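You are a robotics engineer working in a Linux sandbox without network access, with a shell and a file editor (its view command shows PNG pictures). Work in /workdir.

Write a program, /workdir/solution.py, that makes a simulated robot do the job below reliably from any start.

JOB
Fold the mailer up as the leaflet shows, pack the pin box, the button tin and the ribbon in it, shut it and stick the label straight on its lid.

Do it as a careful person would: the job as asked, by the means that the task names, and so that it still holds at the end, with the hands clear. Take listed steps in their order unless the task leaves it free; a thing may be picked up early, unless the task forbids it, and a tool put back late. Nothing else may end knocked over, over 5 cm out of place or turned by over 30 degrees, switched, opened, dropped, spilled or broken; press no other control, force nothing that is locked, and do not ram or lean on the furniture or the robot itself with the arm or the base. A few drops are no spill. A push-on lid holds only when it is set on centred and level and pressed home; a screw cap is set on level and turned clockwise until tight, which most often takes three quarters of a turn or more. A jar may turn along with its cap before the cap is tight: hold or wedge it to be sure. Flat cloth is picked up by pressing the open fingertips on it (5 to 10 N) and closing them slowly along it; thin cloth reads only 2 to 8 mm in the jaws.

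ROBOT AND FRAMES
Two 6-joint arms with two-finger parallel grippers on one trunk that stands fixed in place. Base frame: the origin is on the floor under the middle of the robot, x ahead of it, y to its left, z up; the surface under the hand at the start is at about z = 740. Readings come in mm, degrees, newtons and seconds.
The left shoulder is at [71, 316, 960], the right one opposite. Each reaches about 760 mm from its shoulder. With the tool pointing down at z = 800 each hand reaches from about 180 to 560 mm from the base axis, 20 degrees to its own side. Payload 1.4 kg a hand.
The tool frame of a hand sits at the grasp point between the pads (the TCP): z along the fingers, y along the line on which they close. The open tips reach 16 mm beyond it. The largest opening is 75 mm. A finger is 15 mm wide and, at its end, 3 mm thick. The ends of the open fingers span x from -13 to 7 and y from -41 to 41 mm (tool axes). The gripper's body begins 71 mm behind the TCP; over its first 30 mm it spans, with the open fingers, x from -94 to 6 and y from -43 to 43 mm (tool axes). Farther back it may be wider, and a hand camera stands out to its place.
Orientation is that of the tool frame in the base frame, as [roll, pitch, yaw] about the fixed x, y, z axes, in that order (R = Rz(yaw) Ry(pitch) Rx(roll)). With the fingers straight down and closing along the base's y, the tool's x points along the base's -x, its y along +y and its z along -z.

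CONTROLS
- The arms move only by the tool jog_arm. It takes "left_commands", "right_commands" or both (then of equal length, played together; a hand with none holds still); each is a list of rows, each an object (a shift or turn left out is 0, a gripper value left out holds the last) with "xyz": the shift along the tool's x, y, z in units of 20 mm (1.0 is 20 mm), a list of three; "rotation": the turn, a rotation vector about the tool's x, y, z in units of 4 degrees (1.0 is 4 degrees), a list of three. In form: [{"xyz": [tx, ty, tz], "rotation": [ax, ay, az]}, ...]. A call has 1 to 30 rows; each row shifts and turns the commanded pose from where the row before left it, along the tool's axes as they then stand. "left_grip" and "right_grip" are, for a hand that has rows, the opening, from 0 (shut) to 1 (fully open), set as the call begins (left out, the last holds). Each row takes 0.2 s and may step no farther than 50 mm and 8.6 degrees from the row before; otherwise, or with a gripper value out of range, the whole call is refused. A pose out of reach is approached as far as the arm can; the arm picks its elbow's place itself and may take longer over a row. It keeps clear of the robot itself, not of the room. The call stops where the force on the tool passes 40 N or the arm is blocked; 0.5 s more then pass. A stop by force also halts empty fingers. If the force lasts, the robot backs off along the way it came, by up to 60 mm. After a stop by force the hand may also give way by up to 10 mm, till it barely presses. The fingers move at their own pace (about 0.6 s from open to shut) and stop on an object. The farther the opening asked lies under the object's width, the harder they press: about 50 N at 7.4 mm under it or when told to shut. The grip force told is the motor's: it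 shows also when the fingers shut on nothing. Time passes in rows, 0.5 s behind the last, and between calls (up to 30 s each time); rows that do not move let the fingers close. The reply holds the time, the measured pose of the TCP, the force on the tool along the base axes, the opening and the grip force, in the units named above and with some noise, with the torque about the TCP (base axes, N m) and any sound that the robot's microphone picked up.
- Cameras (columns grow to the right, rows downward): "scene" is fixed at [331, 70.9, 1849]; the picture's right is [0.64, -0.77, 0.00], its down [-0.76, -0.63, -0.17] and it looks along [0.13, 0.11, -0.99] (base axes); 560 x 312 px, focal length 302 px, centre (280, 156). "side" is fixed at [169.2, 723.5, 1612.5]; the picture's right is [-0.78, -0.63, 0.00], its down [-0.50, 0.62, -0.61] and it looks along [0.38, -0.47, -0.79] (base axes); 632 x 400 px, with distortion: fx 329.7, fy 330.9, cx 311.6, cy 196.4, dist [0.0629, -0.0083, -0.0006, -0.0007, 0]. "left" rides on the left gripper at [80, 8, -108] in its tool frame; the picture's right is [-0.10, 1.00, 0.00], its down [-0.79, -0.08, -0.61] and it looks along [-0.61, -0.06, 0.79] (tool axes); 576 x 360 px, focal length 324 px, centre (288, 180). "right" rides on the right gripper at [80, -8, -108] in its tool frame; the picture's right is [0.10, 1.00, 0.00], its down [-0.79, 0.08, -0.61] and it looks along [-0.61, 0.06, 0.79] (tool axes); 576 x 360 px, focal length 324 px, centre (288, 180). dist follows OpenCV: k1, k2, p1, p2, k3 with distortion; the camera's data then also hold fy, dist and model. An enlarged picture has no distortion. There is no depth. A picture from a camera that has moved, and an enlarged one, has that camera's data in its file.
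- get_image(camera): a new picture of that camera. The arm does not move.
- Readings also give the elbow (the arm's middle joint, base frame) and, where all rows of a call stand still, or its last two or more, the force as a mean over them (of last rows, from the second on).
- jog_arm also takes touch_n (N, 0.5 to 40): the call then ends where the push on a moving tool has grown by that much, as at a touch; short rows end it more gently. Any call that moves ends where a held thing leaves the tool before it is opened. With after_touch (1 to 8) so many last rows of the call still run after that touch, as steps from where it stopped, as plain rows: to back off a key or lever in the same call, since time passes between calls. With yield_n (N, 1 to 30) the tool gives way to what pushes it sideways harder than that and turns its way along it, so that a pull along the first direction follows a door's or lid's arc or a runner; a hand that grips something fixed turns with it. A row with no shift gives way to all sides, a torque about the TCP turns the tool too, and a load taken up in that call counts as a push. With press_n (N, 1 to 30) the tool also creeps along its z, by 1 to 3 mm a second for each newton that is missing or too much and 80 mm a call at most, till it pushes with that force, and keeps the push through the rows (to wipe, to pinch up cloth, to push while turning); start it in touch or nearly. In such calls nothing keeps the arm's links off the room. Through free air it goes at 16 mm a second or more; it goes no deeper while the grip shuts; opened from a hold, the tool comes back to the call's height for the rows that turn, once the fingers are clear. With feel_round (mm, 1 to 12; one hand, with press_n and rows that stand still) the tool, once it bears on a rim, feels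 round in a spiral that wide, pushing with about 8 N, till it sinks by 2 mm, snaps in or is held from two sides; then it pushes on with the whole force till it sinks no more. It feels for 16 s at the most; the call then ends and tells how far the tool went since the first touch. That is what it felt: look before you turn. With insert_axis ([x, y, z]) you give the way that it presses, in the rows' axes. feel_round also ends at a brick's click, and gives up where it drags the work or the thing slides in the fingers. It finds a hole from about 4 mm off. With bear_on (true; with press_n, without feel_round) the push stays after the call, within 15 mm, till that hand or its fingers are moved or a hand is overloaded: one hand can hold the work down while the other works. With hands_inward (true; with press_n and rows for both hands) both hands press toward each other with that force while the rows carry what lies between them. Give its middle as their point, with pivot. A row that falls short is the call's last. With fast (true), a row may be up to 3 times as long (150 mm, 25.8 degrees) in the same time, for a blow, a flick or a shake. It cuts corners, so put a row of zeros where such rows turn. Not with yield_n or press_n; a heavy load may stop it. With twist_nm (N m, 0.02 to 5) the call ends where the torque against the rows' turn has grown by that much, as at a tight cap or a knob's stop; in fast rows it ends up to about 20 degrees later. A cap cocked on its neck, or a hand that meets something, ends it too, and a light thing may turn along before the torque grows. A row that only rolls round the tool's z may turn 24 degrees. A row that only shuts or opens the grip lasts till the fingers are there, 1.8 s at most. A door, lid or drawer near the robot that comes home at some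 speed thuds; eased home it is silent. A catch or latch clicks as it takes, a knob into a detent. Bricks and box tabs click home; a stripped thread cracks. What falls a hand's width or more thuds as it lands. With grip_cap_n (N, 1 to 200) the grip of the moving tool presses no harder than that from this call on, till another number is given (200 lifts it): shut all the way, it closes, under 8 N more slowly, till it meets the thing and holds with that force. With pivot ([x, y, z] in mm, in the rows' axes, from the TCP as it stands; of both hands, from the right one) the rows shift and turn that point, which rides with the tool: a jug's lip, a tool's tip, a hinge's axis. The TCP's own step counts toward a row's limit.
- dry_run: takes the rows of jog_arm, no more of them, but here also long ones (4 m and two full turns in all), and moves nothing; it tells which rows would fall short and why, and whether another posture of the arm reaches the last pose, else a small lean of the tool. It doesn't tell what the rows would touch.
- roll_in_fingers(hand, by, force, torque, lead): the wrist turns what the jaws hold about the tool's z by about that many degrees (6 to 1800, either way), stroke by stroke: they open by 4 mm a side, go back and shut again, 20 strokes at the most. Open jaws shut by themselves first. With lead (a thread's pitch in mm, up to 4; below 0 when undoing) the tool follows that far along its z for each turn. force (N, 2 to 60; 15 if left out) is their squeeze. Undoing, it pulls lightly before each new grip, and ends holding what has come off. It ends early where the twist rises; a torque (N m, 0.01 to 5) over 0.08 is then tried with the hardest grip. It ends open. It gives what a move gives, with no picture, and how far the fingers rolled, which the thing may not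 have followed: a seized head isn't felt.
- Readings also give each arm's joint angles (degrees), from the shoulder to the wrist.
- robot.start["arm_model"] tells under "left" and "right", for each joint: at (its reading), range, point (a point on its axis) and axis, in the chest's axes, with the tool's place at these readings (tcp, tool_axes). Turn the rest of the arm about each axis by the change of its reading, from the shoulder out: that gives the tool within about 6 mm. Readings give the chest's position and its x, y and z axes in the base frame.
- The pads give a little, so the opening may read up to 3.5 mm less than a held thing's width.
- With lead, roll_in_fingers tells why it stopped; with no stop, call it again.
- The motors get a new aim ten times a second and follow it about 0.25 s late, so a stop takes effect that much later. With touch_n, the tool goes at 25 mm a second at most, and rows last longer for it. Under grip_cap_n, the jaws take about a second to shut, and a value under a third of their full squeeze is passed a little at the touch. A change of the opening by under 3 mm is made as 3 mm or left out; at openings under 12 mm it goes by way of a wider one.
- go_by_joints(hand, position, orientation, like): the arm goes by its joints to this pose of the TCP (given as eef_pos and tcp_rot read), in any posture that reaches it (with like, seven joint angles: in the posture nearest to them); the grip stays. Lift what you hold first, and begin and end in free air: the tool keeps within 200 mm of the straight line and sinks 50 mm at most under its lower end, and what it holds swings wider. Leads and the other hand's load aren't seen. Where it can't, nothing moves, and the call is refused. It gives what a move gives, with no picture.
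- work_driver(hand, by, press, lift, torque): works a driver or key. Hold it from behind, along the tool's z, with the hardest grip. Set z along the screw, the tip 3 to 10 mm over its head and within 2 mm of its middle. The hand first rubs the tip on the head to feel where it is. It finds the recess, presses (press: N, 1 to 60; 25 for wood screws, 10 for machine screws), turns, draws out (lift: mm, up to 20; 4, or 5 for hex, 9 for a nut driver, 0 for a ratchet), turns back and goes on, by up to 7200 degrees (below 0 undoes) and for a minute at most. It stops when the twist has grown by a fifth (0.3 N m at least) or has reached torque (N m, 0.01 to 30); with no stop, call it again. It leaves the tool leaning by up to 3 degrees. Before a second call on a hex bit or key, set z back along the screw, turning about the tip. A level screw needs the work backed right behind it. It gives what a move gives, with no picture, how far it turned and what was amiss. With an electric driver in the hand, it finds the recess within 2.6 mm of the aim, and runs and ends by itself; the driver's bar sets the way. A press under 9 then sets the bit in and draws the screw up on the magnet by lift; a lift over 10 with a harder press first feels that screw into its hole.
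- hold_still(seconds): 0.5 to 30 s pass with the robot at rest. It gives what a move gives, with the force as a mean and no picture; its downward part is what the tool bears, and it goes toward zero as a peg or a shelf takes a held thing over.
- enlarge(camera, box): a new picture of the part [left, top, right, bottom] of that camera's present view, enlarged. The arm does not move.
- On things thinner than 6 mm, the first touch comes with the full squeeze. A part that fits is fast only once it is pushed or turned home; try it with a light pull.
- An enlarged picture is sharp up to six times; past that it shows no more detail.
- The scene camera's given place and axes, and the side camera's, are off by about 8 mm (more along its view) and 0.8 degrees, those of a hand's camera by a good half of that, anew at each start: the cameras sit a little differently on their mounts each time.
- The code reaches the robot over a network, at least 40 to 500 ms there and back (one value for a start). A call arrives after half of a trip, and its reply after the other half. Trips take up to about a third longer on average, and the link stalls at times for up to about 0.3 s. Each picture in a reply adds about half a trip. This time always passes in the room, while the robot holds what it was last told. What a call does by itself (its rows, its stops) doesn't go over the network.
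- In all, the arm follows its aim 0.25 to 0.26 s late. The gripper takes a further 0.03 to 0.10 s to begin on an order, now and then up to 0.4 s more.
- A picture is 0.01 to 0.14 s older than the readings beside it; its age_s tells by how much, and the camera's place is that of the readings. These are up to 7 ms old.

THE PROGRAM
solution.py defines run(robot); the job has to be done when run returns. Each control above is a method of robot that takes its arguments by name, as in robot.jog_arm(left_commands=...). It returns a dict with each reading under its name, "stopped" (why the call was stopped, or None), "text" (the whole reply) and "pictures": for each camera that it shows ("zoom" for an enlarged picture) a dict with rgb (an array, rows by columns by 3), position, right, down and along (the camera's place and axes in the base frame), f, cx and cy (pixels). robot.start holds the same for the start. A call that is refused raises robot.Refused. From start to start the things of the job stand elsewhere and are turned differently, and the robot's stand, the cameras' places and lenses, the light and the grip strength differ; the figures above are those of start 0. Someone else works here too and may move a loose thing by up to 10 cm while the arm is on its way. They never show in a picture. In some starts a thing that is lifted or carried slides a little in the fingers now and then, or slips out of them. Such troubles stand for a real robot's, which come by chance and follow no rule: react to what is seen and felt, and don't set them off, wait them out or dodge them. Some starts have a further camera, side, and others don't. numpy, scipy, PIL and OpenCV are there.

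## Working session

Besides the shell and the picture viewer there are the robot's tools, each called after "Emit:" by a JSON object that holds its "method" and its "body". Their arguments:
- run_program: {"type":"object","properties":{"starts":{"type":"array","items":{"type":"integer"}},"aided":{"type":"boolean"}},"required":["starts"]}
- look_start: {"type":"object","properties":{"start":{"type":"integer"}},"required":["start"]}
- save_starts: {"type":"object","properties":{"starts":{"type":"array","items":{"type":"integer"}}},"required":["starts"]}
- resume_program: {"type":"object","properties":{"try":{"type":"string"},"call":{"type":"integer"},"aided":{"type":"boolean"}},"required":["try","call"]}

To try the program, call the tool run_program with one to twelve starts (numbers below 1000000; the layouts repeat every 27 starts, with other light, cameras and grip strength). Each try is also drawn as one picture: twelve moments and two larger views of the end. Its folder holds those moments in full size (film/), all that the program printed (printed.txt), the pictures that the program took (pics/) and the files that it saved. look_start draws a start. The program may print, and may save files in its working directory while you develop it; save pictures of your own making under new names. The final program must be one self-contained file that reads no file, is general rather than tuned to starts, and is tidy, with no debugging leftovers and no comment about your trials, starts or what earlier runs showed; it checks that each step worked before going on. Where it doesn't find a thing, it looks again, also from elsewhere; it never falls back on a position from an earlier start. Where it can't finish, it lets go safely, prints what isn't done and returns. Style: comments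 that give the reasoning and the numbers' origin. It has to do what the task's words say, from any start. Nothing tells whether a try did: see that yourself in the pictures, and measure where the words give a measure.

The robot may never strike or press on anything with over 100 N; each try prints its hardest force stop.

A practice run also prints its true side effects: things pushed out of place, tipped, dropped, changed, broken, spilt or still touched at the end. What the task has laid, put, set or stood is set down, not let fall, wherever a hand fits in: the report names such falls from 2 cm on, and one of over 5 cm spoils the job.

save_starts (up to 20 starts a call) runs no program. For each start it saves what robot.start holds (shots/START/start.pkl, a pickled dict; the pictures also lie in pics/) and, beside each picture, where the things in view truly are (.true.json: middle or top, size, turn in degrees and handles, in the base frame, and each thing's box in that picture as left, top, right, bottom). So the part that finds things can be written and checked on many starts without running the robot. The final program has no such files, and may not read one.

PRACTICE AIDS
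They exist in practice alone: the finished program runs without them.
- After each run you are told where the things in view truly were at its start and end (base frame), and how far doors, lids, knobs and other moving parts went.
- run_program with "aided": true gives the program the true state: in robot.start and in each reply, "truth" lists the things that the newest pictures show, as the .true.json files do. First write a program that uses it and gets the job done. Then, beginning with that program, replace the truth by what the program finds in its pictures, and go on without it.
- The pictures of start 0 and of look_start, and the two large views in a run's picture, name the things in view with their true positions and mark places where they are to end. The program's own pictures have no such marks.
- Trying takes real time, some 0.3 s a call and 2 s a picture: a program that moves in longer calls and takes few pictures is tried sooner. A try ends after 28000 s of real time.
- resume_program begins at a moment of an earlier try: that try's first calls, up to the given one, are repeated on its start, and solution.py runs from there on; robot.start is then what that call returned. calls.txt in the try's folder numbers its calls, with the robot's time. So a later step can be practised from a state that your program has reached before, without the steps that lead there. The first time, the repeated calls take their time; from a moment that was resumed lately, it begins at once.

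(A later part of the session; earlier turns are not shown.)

```bash
cd /workdir && cat src/fold.py
```

```text
# ---------------------------------------------------------------------------------------------- folding

SIDE_PANELS = ['right outer wall', 'right wall top', 'right inner wall']
FARTHEST = 160          # a wall stays upright only if bent to its crease's end at 150 degrees; the hand leads by 10
SETTING = 6             # seconds till a fold has set as far as it will
SPRING = 0.025          # N mm with which a crease pushes back, per mm of its length and degree past where it rests


def finger_toward(R, direction):
    return int(np.sign(R[:, 1] @ direction))


class Crease:
    """A panel's crease in a stroke's frame, at the place `along` it (u or v of the flat blank).

    A finger that comes from the side reaches `depth` mm past the panel's side edge."""

    def __init__(self, mailer, name, side, along, depth=0):
        panel, flip = PANELS[on_side(name, side)], vec(side, 1, 1)
        F = inv(mailer.M) @ mailer.frames[panel.parent]
        self.name, self.rest, self.spring, self.depth = name, mailer.angles[on_side(name, side)], SPRING * panel.length, depth
        self.point = flip * apply(F, panel.hinge + flip * np.abs(panel.axis) * along)
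        self.flat, self.up = flip * (F[:3, :3] @ panel.out), flip * F[:3, 2]

    def outward(self, deg):
        return cos(deg) * self.flat + sin(deg) * self.up

    def standoff(self, deg, R):
        """From the middle of the card to between the tips of shut fingers that touch it."""
        x, y, z = self.outward(deg + 90) @ R
        return CARD / 2 + max(max(6 * x, np.interp(back, FINGER_BACK, FINGER_HEEL) * x)
                              + np.interp(back, FINGER_BACK, FINGER_THICK) * abs(y) - back * z for back in (0, self.depth))

    def key(self, deg, radius, R, lean_on=0.0):
        """Shut fingers hold the panel at this angle. A crease gives way by half of what it is bent beyond 10 degrees."""
        force = self.spring * max(0, deg - max(self.rest, (deg - 10) / 2)) / radius
        point = self.point + radius * self.outward(deg) - self.standoff(deg, R) * self.outward(deg + 90)
        return Key(point, R, 0, 0, force * (self.outward(deg + 90) - lean_on * self.outward(deg)), {self.name: max(deg, self.rest)})

    def polar(self, point, R):
        """Angle of the panel and radius that fingertips at point stand for."""
        a, b = (point - self.point) @ self.flat, (point - self.point) @ self.up
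        deg, radius = wrap(heading((a, b)) - 90) + 90, np.hypot(a, b)
        return deg + np.degrees(self.standoff(deg + 8, R) / radius), radius

    def urge(self, bench, stroke, key, deg):
        """From this key, push harder in small steps till the fingertips have the panel at deg, and let it set."""
        for _ in range(7):
            bench.follow_holder()
            short = deg - self.polar(bench.fingertip(stroke), key.R)[0]
            if not 2 < short < 50:
                break
            key = key.moved(0, push=key.push + np.clip(short / 12, 0.25, 0.8) * self.outward(deg + 80))
            bench.go(stroke, key, key)
        bench.body.wait(SETTING)
        peek(bench, f'{_} est {deg - short:.0f}', stroke) #dev


def stays(deg):
    """What stays of a fold that was held for some seconds."""
    return 0.63 * (deg - 10)


class LiftEdge(Step):
    """Lift the edge of a small flat panel off the table, where nothing can get under it.

    One fingertip presses on the card behind the crease and the other stands on the table at the edge. The jaws close,
    but not so far that the first could slide over the crease, and the hand tips about it. A third of that stays."""

    def __init__(self, bench, name, v, side):
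        super().__init__(bench, 'lift the ' + on_side(name, side))
        self.name, self.v, self.side, self.loose = name, v, side, [on_side(name, side)]
        self.edge = PANELS[name].shape[:, 0].max()
        self.length = self.edge - PANELS[name].at
        self.span = min(self.length + 10, 64)

    def done(self):
        return lifted(self.bench, self.name, self.side)

    def plan(self, bench):
        def make(deg, tilt):
            R = turn(Y, 3) @ lean(-90, tilt, -90)
            pivot, inner = vec(self.edge - self.span, self.v, CARD + 6 * sin(abs(tilt))), finger_toward(R, -X)
            down = Key(pivot - 7 * X, R, self.span + 11, inner)
            tipped = [Key(pivot - 2 * X, turn(Y, -a) @ R, self.span, inner, -20 * Z, {self.name: a}) for a in np.linspace(0, deg, 4)]
            return [down.moved(45 * Z), down.moved(5 * Z), down.moved(0, push=-3 * Z)] + tipped + [tipped[-1].back(25).moved(25 * Z, width=75)]

        ranges = dict(deg=around(60 if self.length < 50 else 50, 7, 3, 0, 2), tilt=around(0, 8, 1, 3, 1.5))
        return bench.plan(variants(bench.body.arms, make, [self.name], self.side, **ranges))

    def do(self, stroke):
        bench, (_, near, down, *tipped, away) = self.bench, stroke.keys
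        bench.begin(stroke)
        bench.poise(stroke, near)
        bench.go(stroke, down, mm=2)
        bench.go(stroke, *[tipped[0].moved(0, push=down.push)] * 2, grip_cap_n=13)
        bench.go(stroke, tipped[0])
        bench.go(stroke, tipped[0], *tipped, deg=12, mm=40, squeeze=self.span - self.length + 5, fast=True)
        peek(bench, 'tipped', stroke, down.finger) #dev
        bench.go(stroke, tipped[-1].moved(0, width=75, push=0 * Z), away, grip_cap_n=200)
        bench.expect({self.name: 20}, stroke.side)


def lifted(bench, name, side):
    """Is the panel's free edge high enough for a fingertip to get under it?"""
    name = on_side(name, side)
    edge = PANELS[name].shape[side * PANELS[name].shape[:, 0] > np.abs(PANELS[name].shape[:, 0]).max() - 1].mean(0)
    return apply(bench.mailer.frames[name], edge)[2] > TABLE + 10


def by_ear(name, deg, ear_deg, slant, camera):
    """The jaws hold a wall's ear, coming from slant degrees above the ear's own direction."""
    f, ear = PANELS[name].out[1], 'right ' + name.replace('wall', 'ear')
    angles = {'floor': 0, name: deg, ear: ear_deg}
    F = about(PANELS[name].hinge, PANELS[name].axis, deg) @ about(PANELS[ear].hinge, PANELS[ear].axis, ear_deg)
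    return Key(apply(F, (110, f * 85, CARD / 2)), F[:3, :3] @ axes(-way(f * slant), camera * f * way(f * slant - 90)), CARD,
               push=-np.interp(deg, [100, 130, 155], [4, 7, 11]) * Z, angles=angles)


def wall_stroke(bench, name, arm, slant, camera, spare):
    """How far one grip can take a wall. The ear's crease is a free joint on the way: bend it as the arm needs."""
    touch = [name, 'right ' + name.replace('wall', 'ear')]
    rest, ear_rest = (bench.angle(part, arm.side) for part in touch)
    rest -= bench.angle('floor')            # a tipped floor comes down as the back wall is lifted

    def opened(held, lying):
        """Turned as they will hold the ear, but centred on it as it lies, and the lower finger above the table."""
        key, card = (by_ear(name, *degs, slant, camera) for degs in (held, lying))
        key = card.moved(15 * (key.R - card.R)[:, 2], R=key.R, width=48, push=0 * Z)
        key.point[2] = max(key.point[2], np.clip(0.35 * card.point[2], 1.5, 8) + np.abs(key.R[2, :2]) @ (6, 27))
        return [key.moved(42 * turn(PANELS[name].axis, lying[0]) @ vec(cos(lying[1]), 0, sin(lying[1]))), key]

    def fits(*keys, touch=touch):
        return bench.examine(Stroke(arm, arm.side, lambda: keys, {}, 0, touch), spare) >= spare

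    grips = [((late / 7) ** 1.5 + abs(bent) / 15, rest + late, ear_rest + bent) for late in (0, 6, 12, 18) for bent in (0, 12, -12, 24, -24)]
    for cost, deg, ear_deg in sorted(grips):
        # Only where the wall still lies flat may the lower finger wedge the ear up on its way in.
        if fits(by_ear(name, deg, ear_deg, slant, camera)) and fits(*opened((deg, ear_deg), (rest, ear_rest)), touch=touch if rest < 15 else ()):
            break
    else:
        return None

    def trace(path, end, wish):
        for deg in np.linspace(path[0][0], end, int(abs(end - path[0][0]) / 9) + 2)[1:]:
            # Past upright the ear's lower edge meets the flat side wall unless the ear is bent back.
            most = np.interp(deg, [85, 100, 126, 155], [65, 14, -2, -48])
            steps = sorted(path[-1][1] + vec(0, 7, -7, 14, -14, 20, -20), key=lambda ear_deg: abs(ear_deg - min(most - 4, wish(deg))))
            ear_deg = next((e for e in steps if -70 < e < most and fits(by_ear(name, deg, e, slant, camera))), None)
            if ear_deg is None:
                break
            path.append((deg, ear_deg))
        return path

    path = trace([(deg, ear_deg)], FARTHEST, lambda deg: np.interp(deg, [90, 155], [ear_rest, -52]))
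    top, ear_top = path[-1]
    if stays(top) < min(bench.angle(name) + 6, 88):
        return None
    # The blank is so light that it swings about the jaws wherever they hold the ear at another angle than it has set to.
    sprung = ear_rest + 0.63 * (ear_top - ear_rest - np.clip(ear_top - ear_rest, -20, 20))
    home = trace([path[-1]], stays(top), lambda deg: np.interp(deg, [stays(top), top], [sprung, ear_top]))
    if home[-1][0] > stays(top) + 10:
        return None
    out, swing = PANELS[name].out[1], home[-1][1] - sprung
    cost += np.interp(top, [40, 110, FARTHEST], [22, 12.5, 0]) + max(0, abs(swing) - 8) / 4
    cost += bumping(bench, vec(95 * arm.side, 49 * out, 0), arm.side * out * vec(6, 12, 18, -swing / 2, -swing))
    keys = opened(path[0], (rest, ear_rest)) + [by_ear(name, *step, slant, camera) for step in path + home] + opened(home[-1], home[-1])[::-1]
    stroke = Stroke(arm, arm.side, lambda: keys, {}, cost, touch) #dev
    stroke.info = slant, camera, np.array(path + home)[[0, len(path), -1]].T.round(), round(swing); return stroke #dev
    return Stroke(arm, arm.side, lambda: keys, {}, cost, touch)


def bumping(bench, pivot, swings):
    """The cost of the blank's nearing the things beside it, as it swings by these angles about a point of its own."""
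    room, card, pivot = bench.clearance(), bench.mailer.points(PANELS), apply(bench.mailer.M, pivot)
    return sum(np.interp(room(apply(about(pivot, Z, deg), card)), [6, 16], [3, 0]) for deg in swings)


class FoldWall(Step):
    """The jaws take a wall by an ear and turn it about its crease, which needs no second hand, but several grips."""
    tries, folds = 14, 0

    def __init__(self, bench, name, wish, enough):
        super().__init__(bench, 'fold up the ' + name)
        self.name, self.ear, self.wish, self.enough = name, 'right ' + name.replace('wall', 'ear'), wish, enough
        self.lifts = {side: LiftEdge(bench, self.ear, 75 * PANELS[name].out[1], side) for side in (1, -1)}
        self.loose = [name, self.ear, on_side(self.ear, -1), 'back wall', 'lid']

    def done(self):
        return self.bench.angle(self.name) - self.bench.angle('floor') >= max(self.enough, self.wish - 2 * max(0, self.folds - 1))

    def plan(self, bench):
        """Where the better ear still lies flat, the stroke that lifts it."""
        plans = []
        for arm in bench.body.arms:
            ready = bench if lifted(bench, self.ear, arm.side) else bench.supposing(angles={on_side(self.ear, arm.side): 20})
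            for spare in (3, -2):       # a place to move the blank to has to leave room for the errors of that move
                strokes = [wall_stroke(ready, self.name, arm, slant, camera, spare) for slant in range(0, 66, 8) for camera in (1, -1)]
                plan = ready.plan(filter(None, strokes))
                if plan is not NO_PLAN or ready is not self.bench:
                    break
            if ready is not bench:
                score, *lift = self.lifts[arm.side].plan(bench)
                plan = (3 + score + min(plan[0], 40), *lift) if lift else NO_PLAN
            plans.append(plan)
        return best_of(plans)

    def do(self, stroke):
        bench, keys = self.bench, stroke.keys
        if not lifted(bench, self.ear, stroke.side):
            return self.lifts[stroke.side].do(stroke)
        top = int(np.argmax([key.angles[self.name] for key in keys]))
        bench.begin(stroke)
        bench.poise(stroke, keys[1], mm=6)
        bench.pinch(stroke, keys[2].moved(0, push=-Z))
        bench.go(stroke, *keys[2:top + 1], squeeze=CARD)
        bench.body.wait(SETTING)
        peek(bench, 'held', stroke) #dev
        bench.go(stroke, *keys[top:-2], squeeze=CARD)
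        bench.go(stroke, keys[-2], *keys[-2:])
        bench.expect({**keys[-1].angles, self.name: min(90, stays(keys[top].angles[self.name]))}, stroke.side)
        self.folds += 1


class FoldEar(Step):
    """Shut fingers sweep an ear in. The other hand holds the ear's wall, which the least outward force would unfold."""
    MOST = 146

    def __init__(self, bench, arm, name):
        super().__init__(bench, 'fold in the ' + on_side(name, arm.side))
        self.arm, self.name, self.wall = arm, name, PANELS[name].parent
        self.loose, self.outcome = [on_side(name, arm.side), self.wall], {on_side(name, arm.side): stays(self.MOST)}
        self.along = 59 * PANELS[self.wall].out[1]      # low down, where a push has little hold on the wall

    def done(self):
        return self.bench.angle(self.name, self.arm.side) > 80 - 3 * self.made

    def plan(self, bench):
        front, held = self.wall == 'front wall', bench.supposing(angles={self.wall: 90})
        crease = Crease(held.mailer, self.name, self.arm.side, self.along)

        def make(toward, tilt):
            R = lean(toward, tilt, toward - 90)
            behind = crease.key(crease.rest, 36, R).moved(-14 * crease.outward(crease.rest + 90))
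            sweep = [crease.key(deg, 37, R, lean_on=-np.interp(deg, [90, 125], [0, 0.4 * front]))
                     for deg in np.linspace(crease.rest, self.MOST - 8, 7)]
            sweep = [key.moved(0, push=0.75 * key.push - 0.2 * np.linalg.norm(key.push) * Z) for key in sweep]
            home = [crease.key(deg, radius, R).moved(0, push=0 * Z, angles={self.name: max(deg, 85)})
                    for deg, radius in ((120, 37), (90, 38), (60, 43))]
            return [behind.moved(40 * X + 20 * Z), behind] + sweep + home + [home[-1].back(50)]

        strokes = variants([self.arm], make, [self.name], toward=around(-17 if front else -41, 4, 3, 2, 0.3), tilt=around(50, 3, 4, 0, 0.5))
        return held.plan_pair(strokes, lambda arm: by_front_wall(bench, arm) if front else by_lid(bench, arm, bench.angle('lid'), 5))

    def do(self, stroke, holder):
        bench, keys = self.bench, stroke.keys
        with bench.gripped(holder):
            bench.approach(stroke)
            bench.poise(stroke, keys[1])
            bench.go(stroke, *keys[2:9], mm=10)
            Crease(bench.mailer, self.name, stroke.side, self.along).urge(bench, stroke, keys[8], self.MOST)
            bench.go(stroke, *keys[9:], mm=10)
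            bench.expect(self.outcome)


class RaiseSide(Step):
    """Shut fingers get under the inner wall's edge, work on to the outer wall and push that upright.

    They stay low and advance between two lifts, unloaded: a fingertip that sticks to the inner wall only curls that up."""

    def __init__(self, bench, arm):
        super().__init__(bench, f'raise the {arm.name} side')
        self.arm, self.loose = arm, [on_side(name, arm.side) for name in SIDE_PANELS[::2]]
        self.needs, self.outcome = [LiftEdge(bench, SIDE_PANELS[2], -28, arm.side)], {self.loose[0]: 50}

    def done(self):
        return self.bench.angle(SIDE_PANELS[0], self.arm.side) > 38

    def plan(self, bench):
        def make(toward, tilt, v):
            R, crease = lean(toward, tilt, toward - 90), Crease(bench.mailer, SIDE_PANELS[0], self.arm.side, v)
            low = 2 + 6 * sin(tilt)         # a fingertip that is pushed along the table jams
            keys = [Key((u, v, z), R, 0) for u, z in ((240, 55), (230, low), (198, low), (190, 18), (168, low), (159, 16), (140, 8))]
            keys += [crease.key(deg, 42, R) for deg in (45, 65, 80, 90)]
            return keys + [Key((u, v, z), R, 0, angles={SIDE_PANELS[0]: 50}) for u, z in ((150, 45), (190, 90))]

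        strokes = variants([self.arm], make, SIDE_PANELS, toward=around(0, 15, 2, 2), tilt=around(55, 6, 3, 0, 1.5), v=around(0, 12, 2, 0))
        return bench.supposing(angles={'front wall': 90}).plan_pair(strokes, functools.partial(by_front_wall, bench, force=13))

    def do(self, stroke, holder):
        bench, keys = self.bench, stroke.keys
        with bench.gripped(holder):
            bench.approach(stroke)
            bench.poise(stroke, keys[1])
            bench.go(stroke, *keys[2:-2], mm=6)
            bench.body.wait(4)
            peek(bench, f'{keys[-3].point}', stroke) #dev
            bench.go(stroke, *keys[-2:])
            bench.expect(self.outcome)


def straddle(outer, top, inner, height, radius, force, pitch, v):
    """One fingertip on the outer wall at this height, the other on the inner wall at this radius."""
    angles = dict(zip(SIDE_PANELS, (outer, top, inner)))
    frames = Mailer(np.eye(4), angles).frames
    a, b = (apply(frames[name], vec(PANELS[name].at + r, 0, 0)) for name, r in ((SIDE_PANELS[0], height), (SIDE_PANELS[2], radius)))
    R = turn(Y, heading((a[0] - b[0], b[2] - a[2]))) @ lean(-90, pitch, -90)
    return Key((a + b) / 2 + v * Y, R, np.linalg.norm(a - b), angles=angles, push=-force * Z)


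LATCHED = dict.fromkeys(SIDE_PANELS + ['right front ear', 'right back ear', 'front wall', 'back wall'], 90)


class RollSide(Step):
    """One fingertip backs the outer wall while the other takes the inner wall over and down.

    That leaves the tab above its slot, as the narrow wall top bends less than the inner wall. So the palm presses on
    the wall top, and the hand twists till the inner fingertip has the tab home; shut jaws would hold it back."""
    SPRUNG = dict(zip(SIDE_PANELS, (52, 36, 66)))       # what stays if the tab does not catch

    def __init__(self, bench, arm):
        super().__init__(bench, f'roll the {arm.name} inner wall over')
        self.arm, self.needs, self.clicked = arm, [RaiseSide(bench, arm)], False

    def done(self):
        outer, top, inner = (self.bench.angle(name, self.arm.side) for name in SIDE_PANELS)
        return outer > 80 and top + inner > 160

    def look(self):
        """Without a click, the side may have stayed anywhere on its way."""
        states = [LATCHED, self.SPRUNG] + [dict(zip(SIDE_PANELS, degs)) for degs in ((52, 4, 76), (85, 20, 95), (50, 0, 22)) if not self.clicked]
        self.bench.survey([on_side(name, self.arm.side) for name in SIDE_PANELS if not self.clicked],
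                          [{on_side(name, self.arm.side): deg for name, deg in angles.items()} for angles in states])

    @staticmethod
    def pressing(twist, force, lift=0, width=15):
        T = about(vec(89.5, 0, 65), Y, -twist) @ pose(vec(89.5, 25, 12 + lift), lean(-90, 44, -90))
        return Key(T[:3, 3], T[:3, :3], width, push=-force * Z, angles=LATCHED).moved(0, behind=PALM)

    def plan(self, bench):
        def make(pitch, v):
            keys = [straddle(*step, pitch, v) for step in (
                (80, 10, 40, 48, 40, 0), (83, 30, 60, 48, 40, 2), (85, 45, 75, 46, 40, 2), (86, 55, 90, 33, 40, 3), (88, 65, 100, 22, 42, 3))]
            pressed = [self.pressing(0, 16), self.pressing(16, 16), self.pressing(0, 0, 10, 40), self.pressing(0, 0, 70, 40)]
            return [keys[0].moved(by * X, angles={}) for by in (110, 60)] + keys + pressed

        strokes = variants([self.arm], make, list(LATCHED)[:5], pitch=around(44, 6, 4, 0), v=around(23, 8, 4, 0))
        return bench.supposing(angles={'front wall': 90}).plan_pair(strokes, functools.partial(by_front_wall, bench, force=12))

    def get_in(self, stroke):
        """With the fingertips short of v = 16 the hand would bear on the front wall. But on their way they drag the mailer along."""
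        for ahead in (0, 4, 8, 12, 16, 20):
            self.bench.go(stroke, *[self.pressing(0, 0, lift).moved(ahead * Y) for lift in (14, 6, 6)])
            self.bench.follow_holder()
            peek(self.bench, f'in {ahead}', stroke) #dev
            if self.bench.fingertip(stroke)[1] > 20:
                return
        raise Trouble('the hand could not get astride the side wall')

    def latch(self, stroke):
        """True once the tab is heard to click."""
        bench, pressing = self.bench, self.pressing
        for force in (15, 18, 20):
            self.get_in(stroke)
            bench.go(stroke, pressing(-3, 4), *[pressing(-3, 10)] * 3, *[pressing(0, force)] * 5, mm=3)
            bench.follow_holder(); peek(bench, 'pressed', stroke) #dev
            for twist in (6, 12, 16, 16, 8, 18):
                if 'click' not in bench.body.heard:
                    bench.go(stroke, *[pressing(twist, force)] * 4, deg=2)
            peek(bench, f'{force}', stroke) #dev
            if 'click' in bench.body.heard:     # the tab catches with the wall top still 10 degrees aslant, and friction keeps it so
                bench.go(stroke, *[pressing(twist, 21) for twist in (2, 9, 2, 9) for _ in range(3)], deg=2)
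                peek(bench, 'level', stroke) #dev
            bench.go(stroke, pressing(4, 0), pressing(0, 0, 4))
            if 'click' in bench.body.heard:
                return True
        return False

    def do(self, stroke, holder):
        bench, (*rolling, _, _, opened, away) = self.bench, stroke.keys
        with bench.gripped(holder):
            bench.approach(stroke)
            bench.body.heard = ''
            for key in rolling[2:]:
                bench.go(stroke, key, mm=8)
            self.clicked = self.latch(stroke)
            bench.go(stroke, opened, opened, away)
            bench.expect(LATCHED if self.clicked else self.SPRUNG, stroke.side)
            if self.clicked:        # the front wall now stays upright
                holder.revise(rest=90)
```

```bash
cd /workdir && sed -n 1,300p src/work.py
```

```text
# ---------------------------------------------------------------------------------------------- strokes
# A stroke is written for the mailer's right side, in its frame, and mirrored for the left. Each comes in several
# variants (mostly ways to lean the hand), and the one is taken that the arm reaches with the most room.

def lean(toward, tilt, camera):
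    """Tool axes: fingers down, the camera's side at one heading, and then the hand leaned toward another."""
    return turn(way(toward + 90), tilt) @ axes(-Z, x=way(camera))


class Key:
    """One moment of a stroke. The inner face of one fingertip (finger: its side of the tool's y) is at point."""

    def __init__(self, point, R, width, finger=0, push=(0, 0, 0), angles=None):
        self.point, self.R, self.width, self.finger, self.push, self.angles = vec(*point), R, width, finger, vec(*push), angles or {}
        self.behind = 0                         # how far behind the fingertips the push acts
        self.carried = np.eye(4)                # where the hand has taken the mailer by then

    def moved(self, by, **changes):
        key = copy.copy(self)
        key.__dict__.update(changes, point=self.point + by)
        return key

    def back(self, mm):
        return self.moved(-mm * self.R[:, 2], push=0 * Z)

    def placed(self, M, side):
        """The pose between the fingertips, the push, and where on the tool that acts."""
        M, flip, contact = M @ self.carried, vec(side, 1, 1), self.finger * self.width / 2 * Y
        T = pose(flip * (self.point - self.R @ contact), flip[:, None] * self.R * vec(1, side, 1))
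        return M @ T, M[:3, :3] @ (flip * self.push), side * contact - self.behind * Z


class Stroke:
    """A variant of a stroke for one arm. make(**how) gives its keys; cost ranks it among the others."""

    def __init__(self, arm, side, make, how, cost, touch):
        self.arm, self.side, self.make, self.how, self.cost, self.touch = arm, side, make, how, cost, [on_side(name, side) for name in touch]
        self.shapes = []

    def keys(self):
        return self.make(**self.how)

    def revise(self, **how):
        self.keys = self.make(**self.how | how)

    def like(self, other):
        A, B = (stroke.keys[1].placed(np.eye(4), stroke.side)[0] for stroke in (self, other))
        return self.arm is other.arm and np.less(gap(A, B), (9, 5)).all()


def variants(arms, make, touch, side=None, **ranges):
    """Strokes for all combinations of the ranges {name: {value: cost}}; side is each arm's own unless given."""
    return [Stroke(arm, side or arm.side, make, dict(zip(ranges, values)), sum(r[v] for r, v in zip(ranges.values(), values)), touch)
            for arm in arms for values in itertools.product(*ranges.values())]


def around(best, step, below, above, cost=1.0):
    return {best + i * step: cost * abs(i) ** 1.3 for i in range(-below, above + 1)}


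def crowding(spare):
    """Cost of having little room: none from 10 mm on, and steep where the margins are used up."""
    return 0.4 * max(0, 10 - spare) + 2 * max(0, -spare)


SWINGS = (40, -70, -35, 0)
NO_PLAN = (np.inf,)     # a plan is its score, the lower the better, followed by its strokes


def best_of(plans):
    return min(plans, key=lambda plan: plan[0], default=NO_PLAN)


def strokes_of(plan):
    if plan is NO_PLAN:
        raise NoRoom('the hands have no room for it')
    note(f'{plan[0]:.1f}', *plan[1:]) #dev
    return plan[1:]


class Bench:
    """The robot, the mailer and the things around it."""

    def __init__(self, body):
        self.body, self.mailer, self.table = body, Mailer(HANDIEST), None      # where to aim the cameras till it is seen
        self.ground = TABLE + 90                # the hands stay above this till the things on the table have been found
        self.wall = -380                        # in y; the room's wall is close on the right, but beyond the trunk and the table
        self.things, self.packed = {}, {}       # those that are packed are kept in the mailer's frame
        self.holder = None                      # the stroke of a hand that has the mailer in its jaws
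        self.tolerance = np.inf                 # by how much a plan's score may exceed that on an empty table
        self.latest, self.failed = None, []     # the stroke under way, and those that came to grief
        self.missed = None                      # where a hand has just failed to see what it came for

    def supposing(self, M=None, angles=None, **changes):
        """A copy to plan with, in which the mailer stands at M or has these angles."""
        other = copy.copy(self)
        other.__dict__.update(changes, mailer=Mailer(self.mailer.M if M is None else M, self.mailer.angles).folded(angles))
        return other

    def angle(self, name, side=1):
        return self.mailer.angles[on_side(name, side)]

    def expect(self, angles, side=1):
        self.mailer = self.mailer.folded(angles, side)

    def where(self, name):
        """A thing's pose when it was last seen, or None."""
        return self.mailer.M @ self.packed[name].T if name in self.packed else self.things[name].T if name in self.things else None

    def note_item(self, name, T):
        """An item has been seen at T; None while it is in a hand."""
        self.things.pop(name, None)
        self.packed.pop(name, None)
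        if T is not None and on_card(T):
            self.packed[name] = Thing(inv(self.mailer.M) @ T, ITEMS[name], 0)
        elif T is not None:
            self.things[name] = Thing(T, ITEMS[name], 6)

    def on_top(self, x, y):
        return cv2.pointPolygonTest(self.table, (x, y), False) > 0

    def clearance(self):
        """A function that tells how near balls of these radii come to the things on the table, up to 80 mm."""
        things = cKDTree(np.vstack([0 * Z] + [thing.points for thing in self.things.values()]))
        return lambda pts, radii=0: (np.minimum(things.query(pts, distance_upper_bound=80)[0], 80) - radii).min()

    def space(self, mailer, touch=(), other=None):
        packed = {name: apply(mailer.M, thing.points) for name, thing in self.packed.items()}
        return Space({name: thing.points for name, thing in self.things.items()} | packed, mailer, self.ground, self.wall, touch, other)

    # ------------------------------------------------------------------ planning

    def examine(self, stroke, least):
        """Find the stroke's postures and the room that they leave; give up once it is under least."""
        arm, stroke.shapes, spare, q = stroke.arm, [], np.inf, None
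        stroke.why = {} #dev
        for key in stroke.keys:
            T, push, contact = key.placed(self.mailer.M, stroke.side)
            q, left = arm.solve(T) if q is None else arm.follow(T, q)
            spare = min(spare, arm.slack(q) - 3 * left)
            why(stroke, reach=arm.slack(q) - 3 * left) #dev
            if spare >= least and np.linalg.norm(push) > 2:
                # The robot checks the posture that it is aimed at, which under a push lies far from the true one.
                aimed = arm.strained(q, push, contact)
                stroke.shapes.append(Shape(arm, aimed - arm.bend(aimed), key.width))
                spare = min(spare, stroke.shapes[-1].from_trunk() - 8, 2 * arm.room(aimed))
                why(stroke, aimtrunk=stroke.shapes[-1].from_trunk() - 8, aim=2 * arm.room(aimed)) #dev
            if spare >= least:
                stroke.shapes.append(Shape(arm, q, key.width))
                mailer = self.mailer.folded(key.angles, stroke.side).carried(key.carried)
                margins = self.space(mailer, stroke.touch).margins(stroke.shapes[-1])
                spare = min(spare, *margins.values())
                why(stroke, **margins) #dev
            if spare < least:
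                break
        return spare

    def ranked(self, strokes, beside, count=1):
        """Plans for the best few of the strokes, while the other arm passes through the shapes beside[arm]."""
        found = []
        for stroke in sorted(strokes, key=lambda stroke: stroke.cost):
            limit = found[count - 1][0] if len(found) >= count else 60
            if stroke.cost >= limit:
                break
            least = max(-6, np.interp(limit - stroke.cost, [0, 4, 52], [10, 0, -20]))      # the inverse of crowding
            spare = self.examine(stroke, least)
            for other in beside.get(stroke.arm, ()):
                if spare >= least:
                    spare = min([shape.from_arm(other) - 8 for shape in stroke.shapes] + [spare])
                    why(stroke, arm=min([shape.from_arm(other) - 8 for shape in stroke.shapes])) #dev
            if spare >= least:
                found = sorted(found + [(stroke.cost + crowding(spare) + 6 * sum(map(stroke.like, self.failed)), stroke)], key=lambda plan: plan[0])
        return found[:count]

    def plan(self, strokes):
        """The best of the strokes, with the other arm at rest."""
        return best_of(self.ranked(strokes, {self.body.other(arm): [Shape(arm, self.lookout(arm), 75)] for arm in self.body.arms}))

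    def plan_pair(self, strokes, helpers):
        """One of the strokes, and one of helpers(other arm) to go with it."""
        best = NO_PLAN
        for score, stroke in self.ranked(strokes, {}, 4):
            if score < best[0] - 2:
                other = self.body.other(stroke.arm)
                best = best_of([best] + [(score + extra, stroke, helper) for extra, helper in self.ranked(helpers(other), {other: stroke.shapes})])
        return best

    # ------------------------------------------------------------------ free air

    def travel(self, arm, q, width, load=0, blocked=()):
        """To the posture q, clear of everything known. Empty jaws go to width on the way."""
        arm.load = load
        try:
            other = self.body.other(arm)
            rows = self.space(self.mailer, other=Shape(other, other.aim_q, other.width)).route(arm, q, (arm.width, width), blocked)
        finally:
            arm.load = 0
        start, first = arm.aim_q, len(rows) if load else len(rows) // 2 * (abs(width - 75 * arm.grip) > 1)
        try:
            self.body.play({arm: rows[:first]})
            if not load:
                arm.grip = width / 75
                self.body.play({arm: rows[first:]}, grip_cap_n=200)
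        except Trouble:     # it met something unseen, so only the way that it came is known to be clear
            reached = np.argmin([sweep(row - arm.q) for row in rows])
            self.body.play({arm: rows[:reached][::-1] + [start]})
            if len(blocked) > 1 or sweep(rows[reached] - q) < 50:
                raise
            self.travel(arm, q, width, load, (*blocked, rows[reached]))

    def approach(self, stroke, load=0):
        """To the stroke's first key."""
        key, self.latest = stroke.keys[0], stroke
        q, left = stroke.arm.solve(key.placed(self.mailer.M, stroke.side)[0])
        if left > 8:
            raise Trouble(f'the {stroke.arm.name} arm cannot reach its work')
        self.travel(stroke.arm, q, key.width, load)

    def lookout(self, arm):
        """High and to its own side, where an arm hides little from above and its camera sees the walls end on."""
        y = max(0.6 * self.mailer.M[1, 3] - 490 * arm.side, self.wall + 65)
        return arm.watching(apply(self.mailer.M, (0, 30, 50)), vec(290, y, 1040))

    def parks(self, arm, *swings):
        """Postures with the hand drawn in high and swung inward by so many degrees, as far as there is room."""
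        def roomy(q):
            margins = self.space(self.mailer).margins(Shape(arm, q, 75))
            return min(margins.values()) > 5 and (q[0] >= 0 or margins['wall'] > 80)     # the wall may run askew beside the trunk
        return list(filter(roomy, [vec(swing, -15, 105, 82, 90, 0) for swing in swings]))

    def rest(self, *arms):
        """One arm may hem the other in, so an arm that finds no way tries again after the rest have gone."""
        for i, arm in enumerate(arms + arms[:-1]):
            q = self.lookout(arm)
            if sweep(q - arm.aim_q) > 45 or arm.grip < 1:
                try:
                    self.travel(arm, q, 75)
                except Trouble:
                    if i >= len(arms) - 1:
                        raise

    def back_off(self):
        """After a mishap: end every push, open the jaws a little and draw the hands back, the one that holds last."""
        holder, self.holder = self.holder, None
        for arm in sorted(self.body.arms, key=lambda arm: bool(holder) and arm is holder.arm):
            if arm.now[2, 3] < TABLE + 215:
                for rise in (0.3, 1, 3, 30):        # back along the fingers, or more steeply where the trunk is in that way
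                    rows = [arm.q]
                    for mm in (0, 0, 0, 15, 30, 45, 60):
                        rows.append(arm.follow(shifted(arm.now, mm * unit(rise * Z - arm.now[:3, 2])), rows[-1], lever=60)[0])
                    if Shape(arm, rows[-1], arm.width).from_trunk() > 12:
                        break
                arm.push = np.zeros(3)
                with contextlib.suppress(Trouble):
                    self.body.play({arm: rows[:3]})
                    arm.grip = min(1, (arm.width + 14 * (arm.width > 1)) / 75)
                    self.body.play({arm: rows})

    # ------------------------------------------------------------------ looking

    def see(self, cameras, loose=(), others=()):
        """Fit the mailer to new pictures; others are further likely states. Gives how far it was off, and how well it fits."""
        guesses = [self.mailer.folded(angles) for angles in ({}, *others)]
        pics = [self.body.close_up(camera, np.vstack([guess.points(PANELS) for guess in guesses])) for camera in cameras]
        self.mailer, share = RIM.search(guesses, pics, loose)
        surveyed(self, guesses, loose, pics, share) #dev
        return np.dot(gap(self.mailer.M, guesses[0].M), (1, 2)), share

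    def survey(self, loose=(), others=()):
        """Look at the mailer from above and from both sides, till it is where the cameras were aimed."""
        for _ in range(4):
            self.rest(*self.body.arms)
            angles = self.mailer.angles
            off, share = self.see(('scene', 'left', 'right'), loose, others)
            if off < 40 and share > 0.2:
                return
            self.mailer = Mailer(self.mailer.M, angles)
            if share <= 0.2:        # any crease may have been bent, but for those that the tabs have locked
                locked = min(self.angle('right wall top', side) for side in (1, -1)) > 70
                loose = [name for name in RIM.names[1:] if not locked or 'lid' in name or 'flap' in name]
        raise Trouble('the mailer cannot be made out')

    def hidden(self, T, eye, radius=22):
        """Does the mailer stand between the eye and a thing at T? Its points lie 8 mm apart."""
        rim = T[:3, 3] + np.array([radius * way(deg) + 12 * Z for deg in range(0, 360, 45)])
        sight = rim + np.arange(0, 250, 4)[:, None, None] * unit(eye - T[:3, 3])
        return cKDTree(self.mailer.points(PANELS)).query(sight, distance_upper_bound=7)[0].min() < 7

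    def overlook(self, arm, T):
        """Bring the hand's camera nearly over T. False if it finds no clear view even of the thing's middle."""
        space, target = self.space(self.mailer), T[:3, 3]
        for radius, dx, dy, dz in itertools.product((22, 14), (-30, 20, -80, -140, 60), (0, -60, 60), (330, 280)):
            q = arm.watching(target, target + (dx, arm.side * dy, dz))
            camera, there = arm.tool(q) @ arm.mount, Shape(arm, q, 75)
            if (unit(apply(inv(camera), target))[2] > cos(22) and not self.hidden(T, camera[:3, 3], radius)
                    and min(space.margins(there).values()) > 15
                    and self.make_way(self.body.other(arm), lambda shape: shape.from_arm(there) > 60)):
```

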